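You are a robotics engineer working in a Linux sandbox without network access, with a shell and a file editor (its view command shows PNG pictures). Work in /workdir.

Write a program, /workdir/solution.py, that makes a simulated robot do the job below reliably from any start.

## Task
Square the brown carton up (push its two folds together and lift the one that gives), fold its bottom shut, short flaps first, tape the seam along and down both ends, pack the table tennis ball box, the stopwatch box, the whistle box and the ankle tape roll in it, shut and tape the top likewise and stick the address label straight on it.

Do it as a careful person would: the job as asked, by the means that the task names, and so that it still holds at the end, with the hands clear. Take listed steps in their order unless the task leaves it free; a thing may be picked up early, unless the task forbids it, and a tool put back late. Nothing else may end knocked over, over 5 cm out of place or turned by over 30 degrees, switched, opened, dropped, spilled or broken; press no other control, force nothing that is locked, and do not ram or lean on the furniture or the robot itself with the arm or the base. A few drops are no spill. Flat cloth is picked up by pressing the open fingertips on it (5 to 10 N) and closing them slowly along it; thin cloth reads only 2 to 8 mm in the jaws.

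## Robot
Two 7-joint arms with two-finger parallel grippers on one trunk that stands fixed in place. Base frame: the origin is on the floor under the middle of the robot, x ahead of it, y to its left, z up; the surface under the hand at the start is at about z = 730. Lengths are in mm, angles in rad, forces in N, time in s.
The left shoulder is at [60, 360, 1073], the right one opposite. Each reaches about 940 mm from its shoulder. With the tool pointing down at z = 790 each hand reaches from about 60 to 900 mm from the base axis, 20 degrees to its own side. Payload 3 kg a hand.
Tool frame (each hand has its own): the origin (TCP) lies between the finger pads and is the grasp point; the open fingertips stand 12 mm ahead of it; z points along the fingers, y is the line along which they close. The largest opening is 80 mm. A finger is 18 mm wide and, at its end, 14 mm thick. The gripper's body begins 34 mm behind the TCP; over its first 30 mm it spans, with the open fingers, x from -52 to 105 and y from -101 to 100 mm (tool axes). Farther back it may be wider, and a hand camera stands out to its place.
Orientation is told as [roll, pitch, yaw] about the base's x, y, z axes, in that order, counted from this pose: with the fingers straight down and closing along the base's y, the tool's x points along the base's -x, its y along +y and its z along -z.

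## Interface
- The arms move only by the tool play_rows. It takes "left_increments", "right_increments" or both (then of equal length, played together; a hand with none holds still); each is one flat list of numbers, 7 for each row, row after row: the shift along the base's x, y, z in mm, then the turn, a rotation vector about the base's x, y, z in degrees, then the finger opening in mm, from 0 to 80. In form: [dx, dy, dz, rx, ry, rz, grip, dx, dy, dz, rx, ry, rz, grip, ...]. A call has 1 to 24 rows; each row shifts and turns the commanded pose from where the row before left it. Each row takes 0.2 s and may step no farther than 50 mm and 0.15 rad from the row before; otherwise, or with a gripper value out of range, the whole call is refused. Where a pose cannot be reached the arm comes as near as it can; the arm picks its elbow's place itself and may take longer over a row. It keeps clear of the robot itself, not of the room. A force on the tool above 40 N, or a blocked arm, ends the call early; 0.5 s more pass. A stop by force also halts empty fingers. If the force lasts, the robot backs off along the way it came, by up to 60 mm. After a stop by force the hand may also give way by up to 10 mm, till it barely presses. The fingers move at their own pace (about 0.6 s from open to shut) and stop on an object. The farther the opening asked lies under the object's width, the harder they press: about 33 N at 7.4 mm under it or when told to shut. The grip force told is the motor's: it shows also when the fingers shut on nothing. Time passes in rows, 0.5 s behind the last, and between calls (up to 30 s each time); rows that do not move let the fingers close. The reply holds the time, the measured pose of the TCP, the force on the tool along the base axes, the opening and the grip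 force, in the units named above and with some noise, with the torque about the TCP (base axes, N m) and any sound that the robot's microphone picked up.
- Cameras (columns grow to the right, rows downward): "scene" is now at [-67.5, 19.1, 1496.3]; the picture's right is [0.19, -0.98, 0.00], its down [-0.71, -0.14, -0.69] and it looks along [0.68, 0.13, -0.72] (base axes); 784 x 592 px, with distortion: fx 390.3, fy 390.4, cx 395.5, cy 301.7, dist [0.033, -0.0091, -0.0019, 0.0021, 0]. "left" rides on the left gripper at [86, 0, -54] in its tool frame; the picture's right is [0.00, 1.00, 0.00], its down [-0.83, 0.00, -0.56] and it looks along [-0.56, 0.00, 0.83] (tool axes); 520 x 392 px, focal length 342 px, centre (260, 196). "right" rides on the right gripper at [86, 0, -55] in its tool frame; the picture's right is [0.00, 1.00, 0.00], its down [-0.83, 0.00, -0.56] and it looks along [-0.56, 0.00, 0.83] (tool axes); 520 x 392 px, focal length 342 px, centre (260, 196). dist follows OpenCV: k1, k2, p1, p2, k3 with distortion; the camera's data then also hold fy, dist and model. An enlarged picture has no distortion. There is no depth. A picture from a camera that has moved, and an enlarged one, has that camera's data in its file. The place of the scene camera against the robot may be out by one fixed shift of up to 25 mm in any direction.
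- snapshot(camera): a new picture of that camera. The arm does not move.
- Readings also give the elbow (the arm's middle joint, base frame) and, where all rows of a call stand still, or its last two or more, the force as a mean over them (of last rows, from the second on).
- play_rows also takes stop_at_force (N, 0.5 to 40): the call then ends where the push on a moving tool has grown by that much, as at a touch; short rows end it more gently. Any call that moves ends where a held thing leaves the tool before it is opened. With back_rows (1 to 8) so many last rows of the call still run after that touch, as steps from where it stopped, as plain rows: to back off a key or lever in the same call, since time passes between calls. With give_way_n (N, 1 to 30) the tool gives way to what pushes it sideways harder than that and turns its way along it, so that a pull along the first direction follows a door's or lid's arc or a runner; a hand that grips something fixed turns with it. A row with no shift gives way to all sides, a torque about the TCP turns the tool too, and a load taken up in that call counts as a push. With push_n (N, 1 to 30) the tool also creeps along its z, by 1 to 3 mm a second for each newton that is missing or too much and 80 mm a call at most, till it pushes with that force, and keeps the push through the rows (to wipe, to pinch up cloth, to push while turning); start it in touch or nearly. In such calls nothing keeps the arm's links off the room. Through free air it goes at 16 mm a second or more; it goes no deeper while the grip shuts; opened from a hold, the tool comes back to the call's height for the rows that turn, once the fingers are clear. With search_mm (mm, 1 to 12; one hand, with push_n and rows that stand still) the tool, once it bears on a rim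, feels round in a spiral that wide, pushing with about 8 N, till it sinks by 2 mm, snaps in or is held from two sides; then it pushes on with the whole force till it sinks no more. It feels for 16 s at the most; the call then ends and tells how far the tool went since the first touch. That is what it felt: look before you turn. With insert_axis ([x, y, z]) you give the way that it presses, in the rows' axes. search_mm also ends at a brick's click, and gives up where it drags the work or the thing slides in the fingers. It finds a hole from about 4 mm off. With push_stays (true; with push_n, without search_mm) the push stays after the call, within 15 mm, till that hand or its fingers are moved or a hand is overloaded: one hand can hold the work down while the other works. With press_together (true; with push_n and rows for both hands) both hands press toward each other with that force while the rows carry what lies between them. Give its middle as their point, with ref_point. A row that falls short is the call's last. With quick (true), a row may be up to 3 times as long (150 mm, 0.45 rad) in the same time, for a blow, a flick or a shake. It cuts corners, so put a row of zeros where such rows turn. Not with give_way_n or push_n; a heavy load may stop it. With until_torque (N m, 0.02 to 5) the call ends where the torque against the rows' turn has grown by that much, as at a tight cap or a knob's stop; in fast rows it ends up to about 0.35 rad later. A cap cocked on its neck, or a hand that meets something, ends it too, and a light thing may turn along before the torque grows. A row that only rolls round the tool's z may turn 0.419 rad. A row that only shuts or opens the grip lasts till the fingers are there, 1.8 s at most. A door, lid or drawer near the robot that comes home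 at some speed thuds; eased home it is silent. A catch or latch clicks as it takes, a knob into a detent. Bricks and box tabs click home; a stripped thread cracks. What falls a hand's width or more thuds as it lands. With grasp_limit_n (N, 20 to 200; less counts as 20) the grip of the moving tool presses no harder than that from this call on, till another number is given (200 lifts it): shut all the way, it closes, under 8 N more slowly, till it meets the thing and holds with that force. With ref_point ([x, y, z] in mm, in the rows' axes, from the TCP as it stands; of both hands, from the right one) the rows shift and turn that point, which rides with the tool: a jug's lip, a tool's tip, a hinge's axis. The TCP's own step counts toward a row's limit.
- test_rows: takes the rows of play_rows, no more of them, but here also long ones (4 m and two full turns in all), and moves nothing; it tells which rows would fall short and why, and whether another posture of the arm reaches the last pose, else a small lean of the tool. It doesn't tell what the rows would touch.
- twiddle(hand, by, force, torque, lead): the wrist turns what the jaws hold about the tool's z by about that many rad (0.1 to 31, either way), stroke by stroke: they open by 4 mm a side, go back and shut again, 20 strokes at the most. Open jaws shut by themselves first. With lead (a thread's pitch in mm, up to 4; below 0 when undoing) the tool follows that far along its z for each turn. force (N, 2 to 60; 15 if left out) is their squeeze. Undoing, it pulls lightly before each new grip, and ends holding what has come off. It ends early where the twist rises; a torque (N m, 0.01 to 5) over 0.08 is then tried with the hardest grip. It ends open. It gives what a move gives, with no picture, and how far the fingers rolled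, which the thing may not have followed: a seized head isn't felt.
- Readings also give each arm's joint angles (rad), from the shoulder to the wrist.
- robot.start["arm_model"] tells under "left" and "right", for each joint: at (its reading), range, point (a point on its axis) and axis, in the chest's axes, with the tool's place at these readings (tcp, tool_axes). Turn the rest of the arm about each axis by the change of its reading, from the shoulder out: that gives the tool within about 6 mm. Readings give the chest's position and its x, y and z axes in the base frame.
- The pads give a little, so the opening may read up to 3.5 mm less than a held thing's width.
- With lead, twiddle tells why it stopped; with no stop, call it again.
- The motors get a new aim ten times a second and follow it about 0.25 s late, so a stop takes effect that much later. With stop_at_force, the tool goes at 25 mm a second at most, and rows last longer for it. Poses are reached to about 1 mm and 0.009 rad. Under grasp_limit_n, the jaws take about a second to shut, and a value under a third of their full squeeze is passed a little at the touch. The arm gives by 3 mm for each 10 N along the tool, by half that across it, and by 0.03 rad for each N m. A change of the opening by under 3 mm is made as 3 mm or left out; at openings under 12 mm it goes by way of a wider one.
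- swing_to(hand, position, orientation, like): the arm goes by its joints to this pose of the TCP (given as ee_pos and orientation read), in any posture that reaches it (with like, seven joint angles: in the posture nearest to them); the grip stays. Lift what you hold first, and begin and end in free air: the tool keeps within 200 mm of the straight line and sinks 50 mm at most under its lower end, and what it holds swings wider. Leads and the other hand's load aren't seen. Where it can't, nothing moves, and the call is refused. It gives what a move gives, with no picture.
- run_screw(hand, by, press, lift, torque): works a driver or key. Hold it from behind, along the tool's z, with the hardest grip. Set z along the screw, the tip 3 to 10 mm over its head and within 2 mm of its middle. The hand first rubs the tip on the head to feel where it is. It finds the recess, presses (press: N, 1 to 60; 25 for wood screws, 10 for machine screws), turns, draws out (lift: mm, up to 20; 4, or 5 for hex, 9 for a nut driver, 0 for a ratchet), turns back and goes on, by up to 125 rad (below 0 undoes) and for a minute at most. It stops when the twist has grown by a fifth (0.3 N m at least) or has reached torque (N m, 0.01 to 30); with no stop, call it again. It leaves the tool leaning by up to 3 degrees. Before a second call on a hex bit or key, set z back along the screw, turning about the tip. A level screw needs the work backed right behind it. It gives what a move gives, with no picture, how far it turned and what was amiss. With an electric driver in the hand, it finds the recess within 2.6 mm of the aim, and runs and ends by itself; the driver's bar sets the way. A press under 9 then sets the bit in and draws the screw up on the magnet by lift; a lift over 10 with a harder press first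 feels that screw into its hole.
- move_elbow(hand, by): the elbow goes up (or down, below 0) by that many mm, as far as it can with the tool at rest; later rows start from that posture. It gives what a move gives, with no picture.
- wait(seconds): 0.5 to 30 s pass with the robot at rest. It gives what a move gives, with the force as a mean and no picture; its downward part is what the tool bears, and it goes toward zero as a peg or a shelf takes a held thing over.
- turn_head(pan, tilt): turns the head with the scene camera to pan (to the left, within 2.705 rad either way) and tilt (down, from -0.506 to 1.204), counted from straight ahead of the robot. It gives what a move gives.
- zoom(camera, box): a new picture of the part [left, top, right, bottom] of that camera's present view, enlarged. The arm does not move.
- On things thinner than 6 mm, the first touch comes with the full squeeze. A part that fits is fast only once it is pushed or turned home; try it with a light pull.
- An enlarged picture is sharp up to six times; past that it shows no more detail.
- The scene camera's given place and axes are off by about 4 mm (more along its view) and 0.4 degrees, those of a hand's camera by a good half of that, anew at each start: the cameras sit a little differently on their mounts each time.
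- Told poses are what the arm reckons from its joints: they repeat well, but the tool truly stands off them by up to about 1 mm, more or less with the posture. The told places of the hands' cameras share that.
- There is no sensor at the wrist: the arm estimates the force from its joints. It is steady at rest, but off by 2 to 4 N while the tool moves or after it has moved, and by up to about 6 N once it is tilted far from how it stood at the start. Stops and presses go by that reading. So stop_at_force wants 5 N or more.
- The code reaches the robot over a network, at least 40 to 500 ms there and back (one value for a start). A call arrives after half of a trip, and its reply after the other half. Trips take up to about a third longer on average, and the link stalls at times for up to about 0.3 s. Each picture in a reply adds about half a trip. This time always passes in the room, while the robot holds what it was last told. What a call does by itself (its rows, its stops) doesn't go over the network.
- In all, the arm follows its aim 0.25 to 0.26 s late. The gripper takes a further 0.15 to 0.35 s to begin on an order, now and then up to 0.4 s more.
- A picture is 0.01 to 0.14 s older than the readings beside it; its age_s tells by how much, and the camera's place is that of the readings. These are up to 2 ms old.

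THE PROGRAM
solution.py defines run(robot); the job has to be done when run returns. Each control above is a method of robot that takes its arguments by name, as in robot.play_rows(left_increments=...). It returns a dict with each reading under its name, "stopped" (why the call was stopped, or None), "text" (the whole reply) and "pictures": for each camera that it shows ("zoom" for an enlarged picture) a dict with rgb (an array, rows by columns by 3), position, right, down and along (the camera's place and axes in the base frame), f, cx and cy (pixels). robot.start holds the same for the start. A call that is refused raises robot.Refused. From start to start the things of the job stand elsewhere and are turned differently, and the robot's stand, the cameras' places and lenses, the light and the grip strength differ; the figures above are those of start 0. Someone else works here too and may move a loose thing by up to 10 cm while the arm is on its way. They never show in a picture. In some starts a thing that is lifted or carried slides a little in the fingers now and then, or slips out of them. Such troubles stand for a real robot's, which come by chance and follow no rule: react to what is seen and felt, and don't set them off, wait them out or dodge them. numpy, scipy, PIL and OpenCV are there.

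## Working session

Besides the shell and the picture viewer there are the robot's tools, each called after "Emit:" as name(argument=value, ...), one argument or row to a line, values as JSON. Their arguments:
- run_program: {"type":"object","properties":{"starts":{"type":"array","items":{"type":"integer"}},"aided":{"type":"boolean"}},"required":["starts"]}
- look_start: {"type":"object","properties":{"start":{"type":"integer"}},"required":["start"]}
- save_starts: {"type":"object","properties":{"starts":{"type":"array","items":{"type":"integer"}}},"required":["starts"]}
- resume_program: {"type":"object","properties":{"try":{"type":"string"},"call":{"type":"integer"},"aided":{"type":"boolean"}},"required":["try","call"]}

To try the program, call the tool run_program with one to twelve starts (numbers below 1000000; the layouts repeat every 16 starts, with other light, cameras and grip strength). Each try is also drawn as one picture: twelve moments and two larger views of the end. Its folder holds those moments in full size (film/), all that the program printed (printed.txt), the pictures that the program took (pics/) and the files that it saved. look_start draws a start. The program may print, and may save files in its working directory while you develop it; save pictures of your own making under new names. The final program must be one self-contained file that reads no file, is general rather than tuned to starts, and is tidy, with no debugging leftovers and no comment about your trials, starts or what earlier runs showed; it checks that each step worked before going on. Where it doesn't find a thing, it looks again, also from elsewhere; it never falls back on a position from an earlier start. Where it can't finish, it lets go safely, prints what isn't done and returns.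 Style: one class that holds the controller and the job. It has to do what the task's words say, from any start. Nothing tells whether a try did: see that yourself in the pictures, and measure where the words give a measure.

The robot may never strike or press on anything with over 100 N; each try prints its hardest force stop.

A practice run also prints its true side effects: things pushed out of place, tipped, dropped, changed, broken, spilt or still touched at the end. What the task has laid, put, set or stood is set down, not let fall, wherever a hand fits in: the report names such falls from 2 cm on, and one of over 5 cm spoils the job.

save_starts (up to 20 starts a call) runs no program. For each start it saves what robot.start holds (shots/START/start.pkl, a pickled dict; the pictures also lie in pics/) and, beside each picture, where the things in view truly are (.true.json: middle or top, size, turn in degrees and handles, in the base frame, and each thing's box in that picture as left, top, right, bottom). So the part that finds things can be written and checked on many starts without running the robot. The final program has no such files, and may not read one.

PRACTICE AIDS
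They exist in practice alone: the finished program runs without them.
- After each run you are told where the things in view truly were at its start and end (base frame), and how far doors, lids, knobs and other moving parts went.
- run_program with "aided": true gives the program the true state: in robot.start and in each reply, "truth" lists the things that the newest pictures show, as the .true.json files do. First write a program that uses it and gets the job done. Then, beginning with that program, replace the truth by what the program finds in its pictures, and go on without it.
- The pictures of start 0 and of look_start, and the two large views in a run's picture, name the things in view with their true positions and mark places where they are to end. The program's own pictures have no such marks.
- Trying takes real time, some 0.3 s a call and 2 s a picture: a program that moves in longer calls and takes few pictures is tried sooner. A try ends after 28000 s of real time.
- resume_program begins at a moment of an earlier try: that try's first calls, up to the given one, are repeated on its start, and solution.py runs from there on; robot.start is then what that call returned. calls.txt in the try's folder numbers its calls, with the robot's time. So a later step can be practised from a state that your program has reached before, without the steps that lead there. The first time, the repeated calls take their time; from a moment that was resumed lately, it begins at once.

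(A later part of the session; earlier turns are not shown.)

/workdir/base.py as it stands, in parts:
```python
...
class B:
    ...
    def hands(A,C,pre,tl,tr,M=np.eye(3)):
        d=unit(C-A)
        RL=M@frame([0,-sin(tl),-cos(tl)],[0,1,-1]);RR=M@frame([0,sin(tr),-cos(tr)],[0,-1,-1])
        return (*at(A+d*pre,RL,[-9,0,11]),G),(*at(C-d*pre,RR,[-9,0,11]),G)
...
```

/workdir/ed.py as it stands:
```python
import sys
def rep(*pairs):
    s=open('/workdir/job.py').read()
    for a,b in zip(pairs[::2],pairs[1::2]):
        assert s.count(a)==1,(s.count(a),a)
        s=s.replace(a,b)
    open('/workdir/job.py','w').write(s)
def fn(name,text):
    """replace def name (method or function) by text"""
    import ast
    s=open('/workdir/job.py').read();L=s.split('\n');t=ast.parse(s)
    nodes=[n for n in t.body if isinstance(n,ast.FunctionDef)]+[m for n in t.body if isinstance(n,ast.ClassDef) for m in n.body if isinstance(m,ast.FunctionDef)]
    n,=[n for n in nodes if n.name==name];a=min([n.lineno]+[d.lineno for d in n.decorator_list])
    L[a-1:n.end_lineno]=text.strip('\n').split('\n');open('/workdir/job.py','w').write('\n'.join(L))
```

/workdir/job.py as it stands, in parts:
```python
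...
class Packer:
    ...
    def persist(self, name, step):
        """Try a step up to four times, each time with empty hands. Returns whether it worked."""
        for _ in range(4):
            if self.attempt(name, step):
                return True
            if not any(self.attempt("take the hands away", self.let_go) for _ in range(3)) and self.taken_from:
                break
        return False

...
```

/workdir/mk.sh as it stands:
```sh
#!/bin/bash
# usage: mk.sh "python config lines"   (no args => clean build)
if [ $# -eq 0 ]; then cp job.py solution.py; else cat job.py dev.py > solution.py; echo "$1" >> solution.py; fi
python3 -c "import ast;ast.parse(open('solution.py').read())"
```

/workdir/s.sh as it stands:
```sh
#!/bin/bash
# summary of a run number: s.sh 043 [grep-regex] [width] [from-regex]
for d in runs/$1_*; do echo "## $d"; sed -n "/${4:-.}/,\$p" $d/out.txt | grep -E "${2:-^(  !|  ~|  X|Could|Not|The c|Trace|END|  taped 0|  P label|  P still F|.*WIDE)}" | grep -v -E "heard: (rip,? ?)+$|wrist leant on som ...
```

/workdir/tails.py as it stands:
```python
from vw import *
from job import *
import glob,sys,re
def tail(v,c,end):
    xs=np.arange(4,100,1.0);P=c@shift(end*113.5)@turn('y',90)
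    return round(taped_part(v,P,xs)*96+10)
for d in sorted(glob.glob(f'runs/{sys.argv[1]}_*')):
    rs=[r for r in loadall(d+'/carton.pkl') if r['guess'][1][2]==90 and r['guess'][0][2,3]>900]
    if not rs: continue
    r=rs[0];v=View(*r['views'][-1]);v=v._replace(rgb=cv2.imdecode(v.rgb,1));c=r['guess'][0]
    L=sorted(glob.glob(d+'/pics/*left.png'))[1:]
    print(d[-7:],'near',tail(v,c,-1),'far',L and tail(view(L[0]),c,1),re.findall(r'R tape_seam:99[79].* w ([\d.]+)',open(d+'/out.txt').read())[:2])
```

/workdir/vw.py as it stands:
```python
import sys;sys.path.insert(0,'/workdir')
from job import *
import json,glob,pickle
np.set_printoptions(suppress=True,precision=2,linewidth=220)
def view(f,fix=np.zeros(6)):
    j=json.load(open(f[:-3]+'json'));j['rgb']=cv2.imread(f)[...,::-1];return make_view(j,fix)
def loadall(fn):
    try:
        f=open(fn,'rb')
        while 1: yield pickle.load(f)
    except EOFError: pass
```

```bash
cd /workdir && grep -v '^  T' runs/078_start115/out.txt | cut -c1-170 | head -50
```

```text
== tape the top c346 t726.8 real0
  P tape gun on its back (474,-242,-3) s0.33 err (-9.5,0.4,0.5)
  P tape gun on its back (482,-245,-2) s0.59 err (-0.4,-2.5,0.6)
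    R fetch_gun:1089 c351 (450,-331,1081) e (0.2,-0.9,0.6) F (1,0,-1) w 79.9 ey -344 q (-0.1,-0.5,0.1,2.5,0.1,1.1,0.0) 
    R fetch_gun:1091 c354 (590,-252,811) e (0.2,-0.1,-0.2) F (-1,0,1) w 79.9 ey -264 q (0.6,0.5,-0.5,2.4,-0.6,-0.2,0.9) 
    R fetch_gun:1092 c356 (590,-252,810) e (0.5,-0.6,-0.4) F (-2,-0,5) w 54.0 ey -262 q (0.6,0.5,-0.5,2.4,-0.6,-0.2,0.9) 
    R fetch_gun:1095 c358 (590,-251,1049) e (0.1,0.3,-1.4) F (0,-0,-4) w 54.0 ey -363 q (0.4,-0.1,-0.2,2.4,-0.3,0.4,0.5) Tq[-0.06, -0.02, 0.13]
  G gun in hand (-59,2,-31) (-57,-15,-29) ff 44.3
    R lay_down:641 c361 (638,-342,846) e (0.2,0.4,0.7) F (2,-1,-5) w 54.0 ey -462 q (-0.6,0.6,0.5,2.0,0.8,0.9,-0.8) Tq[0.13, -0.01, 0.26]
  G gun in hand (-59,2,-31) (-57,-15,-28) ff 44.3
    R lay_down:642 c363 (638,-343,816) e (0.3,-0.3,0.6) F (2,-1,-5) w 54.0 ey -469 q (-0.6,0.7,0.4,2.0,0.8,0.8,-0.9) Tq[0.09, -0.05, 0.19]
  G gun in hand (-59,3,-32) (-57,-15,-29) ff 43.8
    R lay_down:643 c365 (638,-343,815) e (0.3,-0.4,0.3) F (2,-2,-4) w 78.3 ey -469 q (-0.6,0.7,0.4,2.0,0.8,0.8,-0.9) Tq[0.48, 0.25, 0.29]
  G gun in hand (-60,-10,-31) (-58,-24,-27) ff 0.7
    R lay_down:645 c367 (635,-395,862) e (0.2,0.0,0.8) F (3,-3,-3) w 78.0 ey -474 q (-0.6,0.6,0.4,2.0,0.7,1.0,-0.8) 
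    R home:619 c369 (634,-395,1051) e (-0.3,0.2,0.6) F (2,-2,-4) w 78.0 ey -427 q (-0.7,0.2,0.4,1.9,0.8,1.3,-0.6) 
  P tape gun flat (521,-383,2) s0.30 err (-0.2,-1.0,0.3)
    R take_gun:1104 c373 (450,-330,1080) e (0.0,0.0,0.3) F (2,1,-0) w 45.9 ey -341 q (-0.1,-0.5,0.1,2.5,0.1,1.1,0.0) 
    R take_gun:1108 c376 (576,-382,769) e (-0.2,-0.6,0.0) F (-0,0,0) w 45.9 ey -342 q (0.1,0.5,0.1,2.3,1.1,-0.1,-1.1) 
    R take_gun:1109 c377 (575,-381,769) e (-0.4,0.2,0.2) F (-2,-1,-0) w 21.9 ey -340 q (0.1,0.5,0.1,2.3,1.1,-0.1,-1.1) 
    R take_gun:1115 c378 (576,-382,840) e (0.1,-0.5,0.9) F (1,0,-5) w 21.9 ey -316 q (0.4,0.3,-0.3,2.5,0.8,0.1,-0.7) Tq[-0.18, 0.26, 0.0]
  P carton c380 s0.39 (580,-27,21) err (-1.1,-0.6,-0.0) shear 0.0/0.2 [60, 62, 42, 44] 
    L hold_long_flaps:1128 c381 (526,-50,915) e (0.2,0.0,0.3) F (-1,0,-1) w 79.7 ey 278 q (0.2,0.4,0.5,2.1,-1.0,0.5,1.4) 
    L hold_long_flaps:1129 c382 (525,-50,849) e (-0.3,0.1,7.4) F (-2,1,12) w 31.3 ey 262 q (0.3,0.5,0.4,2.1,-1.2,0.4,1.6) 
    R tape_seam:1160 c383 (718,26,1051) e (-0.2,0.4,-0.2) F (5,-4,-8) w 21.9 ey -305 q (0.1,0.8,0.2,1.2,1.1,1.4,1.0) Tq[0.71, 0.28, 0.73]
    R tape_seam:1161 c384 (715,24,970) e (-0.6,-0.3,-0.1) F (5,-1,-7) w 21.9 ey -301 q (0.1,0.9,0.2,1.2,1.1,1.4,1.0) Tq[0.34, 0.25, 0.42]
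    R start_tape:1142 c385 (709,21,971) e (1.5,-0.2,0.4) F (8,-0,-7) w 21.9 ey -304 q (0.1,0.9,0.2,1.3,1.1,1.4,0.9) Tq[0.65, -0.3, 0.48]
  ! c386 heard: rip
    R start_tape:1142 c386 (707,20,971) e (1.9,-0.2,0.5) F (8,1,-8) w 21.9 ey -305 q (0.1,0.9,0.2,1.3,1.1,1.4,0.9) Tq[0.79, -0.57, 0.47]
  ! c387 heard: rip, rip, rip
    R tape_seam:1163 c387 (630,-9,1030) e (0.4,0.1,3.5) F (7,-0,0) w 21.9 ey -327 q (0.0,0.5,0.3,1.7,1.2,1.3,0.8) Tq[0.47, 0.23, 0.8]
    L tape_seam:1164 c391 (560,26,860) e (-0.1,1.0,0.3) F (-0,1,-0) w 69.7 ey 343 q (-0.2,0.6,0.7,2.3,0.2,0.0,-1.0) 
    L tape_seam:1165 c392 (560,26,848) e (0.5,1.1,8.6) F (-5,1,17) w 69.9 ey 342 q (-0.2,0.6,0.7,2.3,0.2,0.0,-1.0) 
  ! c393 heard: rip, rip, rip
    R tape_seam:1166 c393 (503,-56,1030) e (0.4,0.7,3.5) F (7,-2,3) w 21.9 ey -340 q (-0.0,0.2,0.3,2.2,1.3,1.4,0.6) Tq[0.48, 0.03, 0.66]
  ! c394 heard: rip, rip
  ~ c395 whistle box moved (3,0,0) t 0
  ~ c395 ankle tape roll moved (3,0,0) t 0
  ! c395 heard: rip
    R tape_seam:1168 c395 (324,-125,896) e (-2.7,-1.0,-1.0) F (-2,-4,-6) w 22.4 ey -353 q (-0.1,0.2,0.2,2.8,1.6,1.4,-1.1) Tq[-0.02, 0.73, 0.68]
  ! c396 heard: snap
    R tape_seam:1170 c396 (388,-100,955) e (-1.2,0.2,-0.5) F (-0,-5,-7) w 22.1 ey -342 q (-0.0,0.0,0.2,2.7,1.5,1.3,-0.2) Tq[0.17, 0.81, 0.47]
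    R tape_seam:1171 c397 (413,-91,1061) e (-1.0,-0.0,0.1) F (4,-1,-8) w 21.9 ey -341 q (-0.0,-0.2,0.2,2.5,1.3,1.5,0.6) Tq[0.49, 0.41, 0.34]
    R put_gun_back:656 c398 (450,-330,1080) e (-0.2,-0.2,-0.5) F (0,1,-4) w 21.9 ey -340 q (-0.1,-0.5,0.2,2.5,0.1,1.1,0.0) Tq[-0.24, 0.25, 0.16]
    R lay_down:641 c400 (577,-378,800) e (-0.1,0.6,0.6) F (-0,1,-5) w 21.9 ey -297 q (0.4,0.5,-0.3,2.4,1.2,0.1,-1.1) Tq[-0.21, 0.24, 0.04]
  G gun in hand (1,-1,0) (1,-1,-1) ff 43.6
    R lay_down:642 c402 (576,-379,770) e (-0.5,0.1,0.6) F (-0,-0,-5) w 21.9 ey -304 q (0.3,0.6,-0.2,2.3,1.4,0.1,-1.3) Tq[-0.07, 0.27, 0.13]
  G gun in hand (1,-0,0) (2,-0,0) ff 44.1
    R lay_down:643 c404 (577,-379,769) e (0.1,0.2,0.3) F (-0,0,-0) w 45.9 ey -303 q (0.3,0.6,-0.2,2.3,1.4,0.1,-1.2) Tq[-0.09, 0.16, -0.04]
  G gun in hand (1,-0,-0) (1,-0,-0) ff 0.1
```

```bash
cd /workdir && cp job.py job_078.py && ./mk.sh "FAILS=4"
```

```text
(no output)
```

Emit:
run_program(
  starts=[106,115],
  aided=true,
)

```text
start 106: the program ran to its end; ended at 876 s after 462 calls; force stops 0; side effects: none; picture: runs/079_start106/film.png
truly, at the start (base frame, mm): brown carton middle [700.0, 93.0, 732.0], turned -103.0 degrees; table tennis ball box middle [608.0, 467.0, 761.0], turned -4.0 degrees; brown carton inside top [657.0, 102.0, 813.0], turned -103.0 degrees; stopwatch box middle [648.0, 384.0, 755.0], turned -4.0 degrees; whistle box middle [538.0, 397.0, 754.0], turned -4.0 degrees; ankle tape roll middle [563.0, 321.0, 759.0], turned -4.0 degrees; address label middle [797.0, 303.0, 805.0], turned -68.0 degrees; brown carton back bottom flap middle [576.0, -43.0, 741.0], turned to 0.0 degrees (shut 90.0, open 0.0); brown carton right bottom flap middle [573.0, -74.0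, 735.0], turned to -0.0 degrees (shut 90.0, open 0.0); brown carton back wall middle [665.0, -63.0, 741.0], turned to 178.0 degrees (shut 90.0, open 0.0); gear board middle [603.0, 392.0, 735.0], turned -4.0 degrees; brown carton front bottom flap middle [611.0, 113.0, 732.0], turned to 0.0 degrees (shut 90.0, open 0.0); brown carton left bottom flap middle [621.0, 141.0, 738.0], turned to 0.0 degrees (shut 90.0, open 0.0); brown carton back top flap middle [754.0, -83.0, 741.0], turned to 0.0 degrees (shut 90.0, open 0.0); brown carton left wall middle [707.0, 122.0, 738.0], turned to 2.0 degrees (shut 90.0, open 0.0); brown carton front top flap middle [789.0, 73.0, 732.0], turned to 0.0 degrees (shut 90.0, open 0.0)
truly, at the end (base frame, mm): brown carton middle [551.0, 50.0, 782.0], turned 21.0 degrees; address label middle [564.0, 7.0, 835.0], turned -69.0 degrees; brown carton left top flap middle [514.0, -52.0, 829.0], turned to 89.9 degrees (shut 90.0, open 0.0); gear board middle [603.0, 392.0, 735.0], turned -4.0 degrees; brown carton back top flap middle [595.0, -65.0, 833.0], turned to 90.2 degrees (shut 90.0, open 0.0); red tape gun middle [662.0, -378.0, 769.0], turned 10.0 degrees; brown carton left wall middle [476.0, -67.0, 782.0], turned to 90.1 degrees (shut 90.0, open 0.0); brown carton back wall middle [609.0, -103.0, 782.0], turned to 89.9 degrees (shut 90.0, open 0.0); tape gun board middle [669.0, -383.0, 735.0], turned -81.0 degrees; brown carton front top flap middle [565.0, 12.0, 833.0], turned to 90.2 degrees (shut 90.0, open 0.0); brown carton left bottom flap middle [514.0, -52.0, 735.0], turned to 89.7 degrees (shut 90.0, open 0.0)
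truly, parts that move: brown carton back bottom flap turns from 90 (shut) to 0 (open) degrees: 0 at the start, -4 to 90.3 on the way, 90 at the end; brown carton right bottom flap turns from 90 (shut) to 0 (open) degrees: -0 at the start, -0 to 121.7 on the way, 89.7 at the end; brown carton back wall turns from 90 (shut) to 0 (open) degrees: 178 at the start, 45 to 178 on the way, 89.9 at the end; brown carton front bottom flap turns from 90 (shut) to 0 (open) degrees: 0 at the start, -0.1 to 90.3 on the way, 90 at the end; brown carton left bottom flap turns from 90 (shut) to 0 (open) degrees: 0 at the start, 0 to 122.7 on the way, 89.7 at the end; brown carton back top flap turns from 90 (shut) to 0 (open) degrees: 0 at the start, -10.5 to 90.3 on the way, 90.2 at the end; brown carton left wall turns from 90 (shut) to 0 (open) degrees: 2 at the start, 2 to 135 on the way, 90.1 at the end; brown carton front top flap turns from 90 (shut) to 0 (open) degrees: 0 at the start, -3.3 to 90.3 on the way, 90.2 at the end

start 115: the program ran to its end; ended at 795 s after 405 calls; force stops 0; side effects: none; picture: runs/079_start115/film.png
truly, at the start (base frame, mm): brown carton middle [573.0, 62.0, 732.0], turned -75.0 degrees; table tennis ball box middle [614.0, 326.0, 761.0], turned -86.0 degrees; brown carton inside top [530.0, 51.0, 813.0], turned -75.0 degrees; stopwatch box middle [537.0, 276.0, 755.0], turned -86.0 degrees; whistle box middle [535.0, 386.0, 754.0], turned -86.0 degrees; ankle tape roll middle [463.0, 352.0, 759.0], turned -86.0 degrees; address label middle [736.0, 272.0, 805.0], turned -108.0 degrees; brown carton back top flap middle [702.0, -69.0, 741.0], turned to 0.0 degrees (shut 90.0, open 0.0); brown carton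 back wall middle [614.0, -92.0, 741.0], turned to 178.0 degrees (shut 90.0, open 0.0); brown carton front top flap middle [661.0, 86.0, 732.0], turned to 0.0 degrees (shut 90.0, open 0.0); brown carton left top flap middle [650.0, 114.0, 738.0], turned to 0.0 degrees (shut 90.0, open 0.0); brown carton left wall middle [565.0, 91.0, 738.0], turned to 2.0 degrees (shut 90.0, open 0.0); brown carton back bottom flap middle [525.0, -116.0, 741.0], turned to 0.0 degrees (shut 90.0, open 0.0); brown carton front bottom flap middle [485.0, 39.0, 732.0], turned to 0.0 degrees (shut 90.0, open 0.0); brown carton left bottom flap middle [481.0, 69.0, 738.0], turned to 0.0 degrees (shut 90.0, open 0.0); gear board middle [539.0, 322.0, 735.0], turned -86.0 degrees
truly, at the end (base frame, mm): brown carton middle [554.0, 44.0, 782.0], turned 21.0 degrees; address label middle [572.0, 2.0, 835.0], turned -70.0 degrees; gear board middle [539.0, 322.0, 735.0], turned -86.0 degrees; red tape gun middle [615.0, -361.0, 769.0], turned 3.0 degrees; brown carton left top flap middle [516.0, -58.0, 829.0], turned to 89.9 degrees (shut 90.0, open 0.0); tape gun board middle [622.0, -364.0, 735.0], turned -87.0 degrees; brown carton back top flap middle [597.0, -72.0, 833.0], turned to 90.2 degrees (shut 90.0, open 0.0); brown carton left wall middle [478.0, -72.0, 782.0], turned to 90.2 degrees (shut 90.0, open 0.0); brown carton back wall middle [611.0, -110.0, 782.0], turned to 89.8 degrees (shut 90.0, open 0.0); brown carton front top flap middle [569.0, 6.0, 833.0], turned to 90.2 degrees (shut 90.0, open 0.0); brown carton left bottom flap middle [516.0, -58.0, 735.0], turned to 89.7 degrees (shut 90.0, open 0.0)
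truly, parts that move: brown carton back top flap turns from 90 (shut) to 0 (open) degrees: 0 at the start, -10 to 90.3 on the way, 90.2 at the end; brown carton back wall turns from 90 (shut) to 0 (open) degrees: 178 at the start, 45 to 178 on the way, 89.8 at the end; brown carton front top flap turns from 90 (shut) to 0 (open) degrees: 0 at the start, -2.8 to 90.3 on the way, 90.2 at the end; brown carton left top flap turns from 90 (shut) to 0 (open) degrees: 0 at the start, -1.5 to 116.1 on the way, 89.9 at the end; brown carton left wall turns from 90 (shut) to 0 (open) degrees: 2 at the start, 2 to 135 on the way, 90.2 at the end; brown carton back bottom flap turns from 90 (shut) to 0 (open) degrees: 0 at the start, -4.4 to 90.3 on the way, 90 at the end; brown carton front bottom flap turns from 90 (shut) to 0 (open) degrees: 0 at the start, -0.6 to 90.3 on the way, 90 at the end; brown carton left bottom flap turns from 90 (shut) to 0 (open) degrees: 0 at the start, 0 to 123.2 on the way, 89.7 at the end
```

```bash
cd /workdir && ./s.sh 079; grep -h "P tape gun" runs/079_*/out.txt; python3 tails.py 079
```

```text
## runs/079_start106
~ c175 table tennis ball box moved (1,3,1) t 0
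~ c239 whistle box moved (-6,2,1) t 0
~ c253 whistle box moved (-3,4,-1) t 0
! c253 stopped in row 4 (left hand): the held thing left the tool
X move:558 < move:1538 < take:1292 < pack:1313
Could not pack the whistle box: stopped in row 4 (left hand): the held thing left the tool; the commanded pose is now the measured one
~ c269 whistle box moved (-14,-1,0) t 0
! c269 stopped in row 5 (left hand): the held thing left the tool
X move:558 < move:1538 < take:1292 < pack:1313
Could not pack the whistle box: stopped in row 5 (left hand): the held thing left the tool; the commanded pose is now the measured one
! c272 stopped in row 1 (left hand): the held thing left the tool
Could not take the hands away: stopped in row 1 (left hand): the held thing left the tool; the commanded pose is now the measured one
P label 0.86 (-3.9,37.2,0.0)
The carton is packed, taped and labelled.
END t874.8 real1221
## runs/079_start115
! c224 heard: thud
P label 0.86 (1.3,37.2,-0.6)
The carton is packed, taped and labelled.
END t794.0 real1140
  P tape gun flat (571,-410,10) s0.74 err (-0.7,0.6,0.6)
  P tape gun flat (571,-410,10) s0.74 err (-0.7,0.6,0.7)
  P tape gun flat (574,-410,10) s0.31 err (-0.1,0.6,0.1)
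  P tape gun flat (524,-383,3) s0.75 err (2.1,-2.3,0.2)
  P tape gun flat (524,-383,3) s0.76 err (2.1,-2.3,0.2)
  P tape gun flat (525,-386,4) s0.30 err (2.0,-2.5,0.8)
tart106 near 62 far 60 []
tart115 near 62 far 60 []
```

```bash
cd /workdir && grep -n -B7 -A6 "c224 heard" runs/079_start115/out.txt | cut -c1-150; echo; sed -n '/c236/,/c290/p' runs/079_start106/out.txt | sed -E 's/ ey -?[0-9]+ q \([^)]*\)//' | cut -c1-130 | head -60
```

```text
210-  ! c218 the left wrist leant on something, up to 5 N
211-    L set_down:1347 c218 (614,-32,776) e (1.6,0.0,-2.2) F (-1,-1,-0) w 71.8 ey 194 q (0.6,0.9,0.2,1.5,-0.5,1.0,-0.3) 
212-    L set_down:1349 c219 (606,-35,801) e (1.5,0.0,-1.8) F (-1,-0,-1) w 71.8 ey 203 q (0.5,0.8,0.2,1.5,-0.4,1.0,-0.3) 
213-    L shove:1357 c220 (574,-44,801) e (1.2,0.3,-1.7) F (-1,0,1) w 35.9 ey 220 q (0.4,1.0,0.4,1.2,-0.1,1.4,-0.6) 
214-    L shove:1359 c221 (573,-44,771) e (0.4,0.3,-0.6) F (-1,-2,1) w 0.0 ey 213 q (0.4,1.1,0.3,1.2,-0.2,1.4,-0.6) 
215-    L shove:1361 c222 (596,-37,771) e (0.5,0.3,-0.7) F (-2,-2,-0) w 79.9 ey 205 q (0.5,1.0,0.2,1.4,-0.3,1.1,-0.5) 
216-    L shove:1362 c223 (596,-38,771) e (0.3,-0.2,-1.0) F (-2,-2,-2) w 55.9 ey 205 q (0.5,0.9,0.2,1.4,-0.3,1.1,-0.5) 
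217:  ! c224 heard: thud
218-    L set_down:1352 c224 (599,-34,974) e (0.2,0.7,-0.9) F (0,-2,-1) w 55.9 ey 242 q (0.4,0.6,0.3,1.5,-0.3,1.2,-0.5) 
219-    L packed_at:1366 c225 (599,-34,975) e (-0.0,0.8,-0.4) F (0,-2,-1) w 79.9 ey 242 q (0.4,0.6,0.3,1.5,-0.3,1.2,-0.5) 
220-  P packed 85.0
221-  T (594,-12,829,17) t 90 stop(81,-18,737)y4t0 tabl(-72,-12,737)y-2t0
222-    L home:619 c227 (599,-34,1049) e (0.2,0.4,-1.2) F (0,-1,-1) w 79.9 ey 246 q (0.4,0.5,0.3,1.4,-0.2,1.4,-0.5) 
223-== pack the whistle box c229 t440.4 real670

    L take:1292 c236 (524,400,809) e (-0.1,0.2,-0.7) F (-1,-0,-0) w 39.4 
    L put_down:650 c237 (517,400,985) e (0.3,0.3,-0.4) F (1,-0,2) w 39.4 
    L lay_down:641 c238 (518,400,795) e (0.8,-0.4,0.0) F (-2,1,1) w 39.4 
  ~ c239 whistle box moved (-6,2,1) t 0
    L lay_down:642 c239 (517,400,765) e (-0.1,-0.4,-0.1) F (-1,1,2) w 39.4 
    L lay_down:643 c240 (517,400,765) e (-0.0,-0.5,-0.1) F (-2,1,2) w 63.4 
    L lay_down:645 c241 (487,402,828) e (-0.3,-0.1,-0.2) F (0,-0,-1) w 63.4 
    L home:619 c242 (488,402,1049) e (0.6,-0.4,-0.6) F (-1,-0,2) w 63.4 
  P ankle tape roll  (563,322,0) s0.72 err (-0.2,1.1,4.0) z740.0 t0
  P whistle box  (532,401,-5) s0.47 err (0.0,1.6,-0.0) z740.0 t0
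    L grasp:1248 c248 (517,402,954) e (0.2,-0.2,-0.6) F (-3,-0,2) w 66.4 
    L grasp:1249 c249 (518,402,796) e (0.7,0.0,-0.8) F (-2,-0,-0) w 66.4 
  P still True 3.2
    L grasp:1251 c251 (518,402,764) e (0.4,0.3,-0.7) F (-1,-0,1) w 66.4 
    L grasp:1253 c252 (518,402,764) e (0.3,0.3,-0.7) F (-2,-1,0) w 39.4 
  ~ c253 whistle box moved (-3,4,-1) t 0
  ! c253 stopped in row 4 (left hand): the held thing left the tool; cp is now the measured one
    L take:1292 c253 (517,402,797) e (0.0,0.0,0.0) F (-2,-0,-2) w 28.2 
  X move:558 < move:1538 < take:1292 < pack:1313
  T (587,-27,829,12) t 90 stop(85,-10,737)y0t0 tabl(-88,0,737)y0t0
Could not pack the whistle box: stopped in row 4 (left hand): the held thing left the tool; the commanded pose is now the measured
    R let_go:670 c256 (450,-330,1080) e (-0.3,0.2,0.4) F (-1,-1,1) w 70.0 
    L let_go:670 c257 (517,402,797) e (0.3,0.1,0.0) F (-2,-1,-2) w 20.0 
    L home:619 c258 (516,401,1049) e (-0.4,-0.3,-0.7) F (-1,-1,-1) w 20.0 
== pack the whistle box c259 t480.5 real718
  P ankle tape roll  (563,322,0) s0.72 err (-0.2,1.3,4.0) z740.0 t0
  P whistle box  (530,405,174) s0.49 err (0.6,1.6,0.2) z740.0 t0
    L grasp:1248 c264 (520,406,955) e (-0.2,0.0,0.3) F (-3,-2,0) w 66.2 
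    L grasp:1249 c265 (520,406,796) e (0.7,0.0,-0.5) F (-3,-1,1) w 66.2 
  P still True 1.4
    L grasp:1251 c267 (520,405,764) e (0.7,-0.4,-0.7) F (-2,-2,1) w 66.2 
    L grasp:1253 c268 (520,405,764) e (0.6,-0.4,-0.6) F (-2,-2,1) w 39.3 
  ~ c269 whistle box moved (-14,-1,0) t 0
  ! c269 stopped in row 5 (left hand): the held thing left the tool; cp is now the measured one
    L take:1292 c269 (520,405,809) e (0.0,0.0,0.0) F (-2,-1,-1) w 33.8 
  X move:558 < move:1538 < take:1292 < pack:1313
  T (587,-27,829,12) t 90 stop(85,-10,737)y0t0 tabl(-88,0,737)y0t0
Could not pack the whistle box: stopped in row 5 (left hand): the held thing left the tool; the commanded pose is now the measured
  ! c272 stopped in row 1 (left hand): the held thing left the tool; cp is now the measured one
    R let_go:670 c272 (450,-330,1080) e (0.0,0.0,0.0) F (1,-1,1) w 70.0 
Could not take the hands away: stopped in row 1 (left hand): the held thing left the tool; the commanded pose is now the measured 
    R let_go:670 c273 (450,-330,1080) e (0.0,0.0,0.0) F (1,-1,1) w 70.0 
    L let_go:670 c275 (520,405,809) e (0.0,0.0,0.0) F (-2,-1,-1) w 20.0 
    L home:619 c276 (520,405,1050) e (-0.4,-0.1,-0.2) F (-2,-1,-2) w 20.0 
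== pack the whistle box c277 t502.4 real740
  P ankle tape roll  (563,322,0) s0.74 err (-0.2,1.2,4.0) z740.0 t0
  P whistle box  (516,404,-2) s0.47 err (0.7,1.8,-0.4) z740.0 t0
    L grasp:1248 c282 (516,404,954) e (0.2,0.3,-0.5) F (-2,-1,-1) w 66.5 
    L grasp:1249 c283 (516,403,796) e (0.8,-0.5,-0.7) F (-4,-0,-0) w 66.5 
  P still True 2.0
    L grasp:1251 c285 (516,404,764) e (0.6,-0.1,-0.9) F (-2,-2,2) w 66.5 
    L grasp:1253 c286 (516,404,764) e (0.6,-0.1,-0.9) F (-2,-2,2) w 39.3 
    L take:1292 c287 (516,403,809) e (0.8,-0.4,-1.2) F (-2,-1,-2) w 39.3 
    L take:1294 c288 (516,404,989) e (0.7,-0.2,-1.1) F (-3,-1,-2) w 39.3 
  P carton c289 s0.45 (588,-27,12) err (0.7,-0.5,0.1) shear 0.0/None [0, 0, 0, 0] 
  T (587,-27,829,12) t 90 stop(85,-10,737)y0t0 tabl(-88,0,737)y0t0
    L set_down:1338 c291 (589,-32,974) e (0.3,0.8,-0.9) F (-2,-0,-1) w 39.3 
    L enter:1332 c293 (590,-37,818) e (-0.0,0.9,-1.8) F (-2,-3,-2) w 39.3 
  ! c294 the left wrist leant on something, up to 14 N
    L set_down:1342 c294 (586,-37,774) e (1.7,-0.9,0.9) F (-3,-1,-1) w 39.3 
```

```bash
cd /workdir && python3 - <<'E'
from ed import *
rep('''up to four times, each time with empty hands. Returns whether it worked."""
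        for _ in range(4):''','''up to five times, each time with empty hands. Returns whether it worked."""
        for _ in range(5):''')
E
awk 'length>120' job.py; cp job.py job_080.py; ./mk.sh
```

```text
(no output)
```

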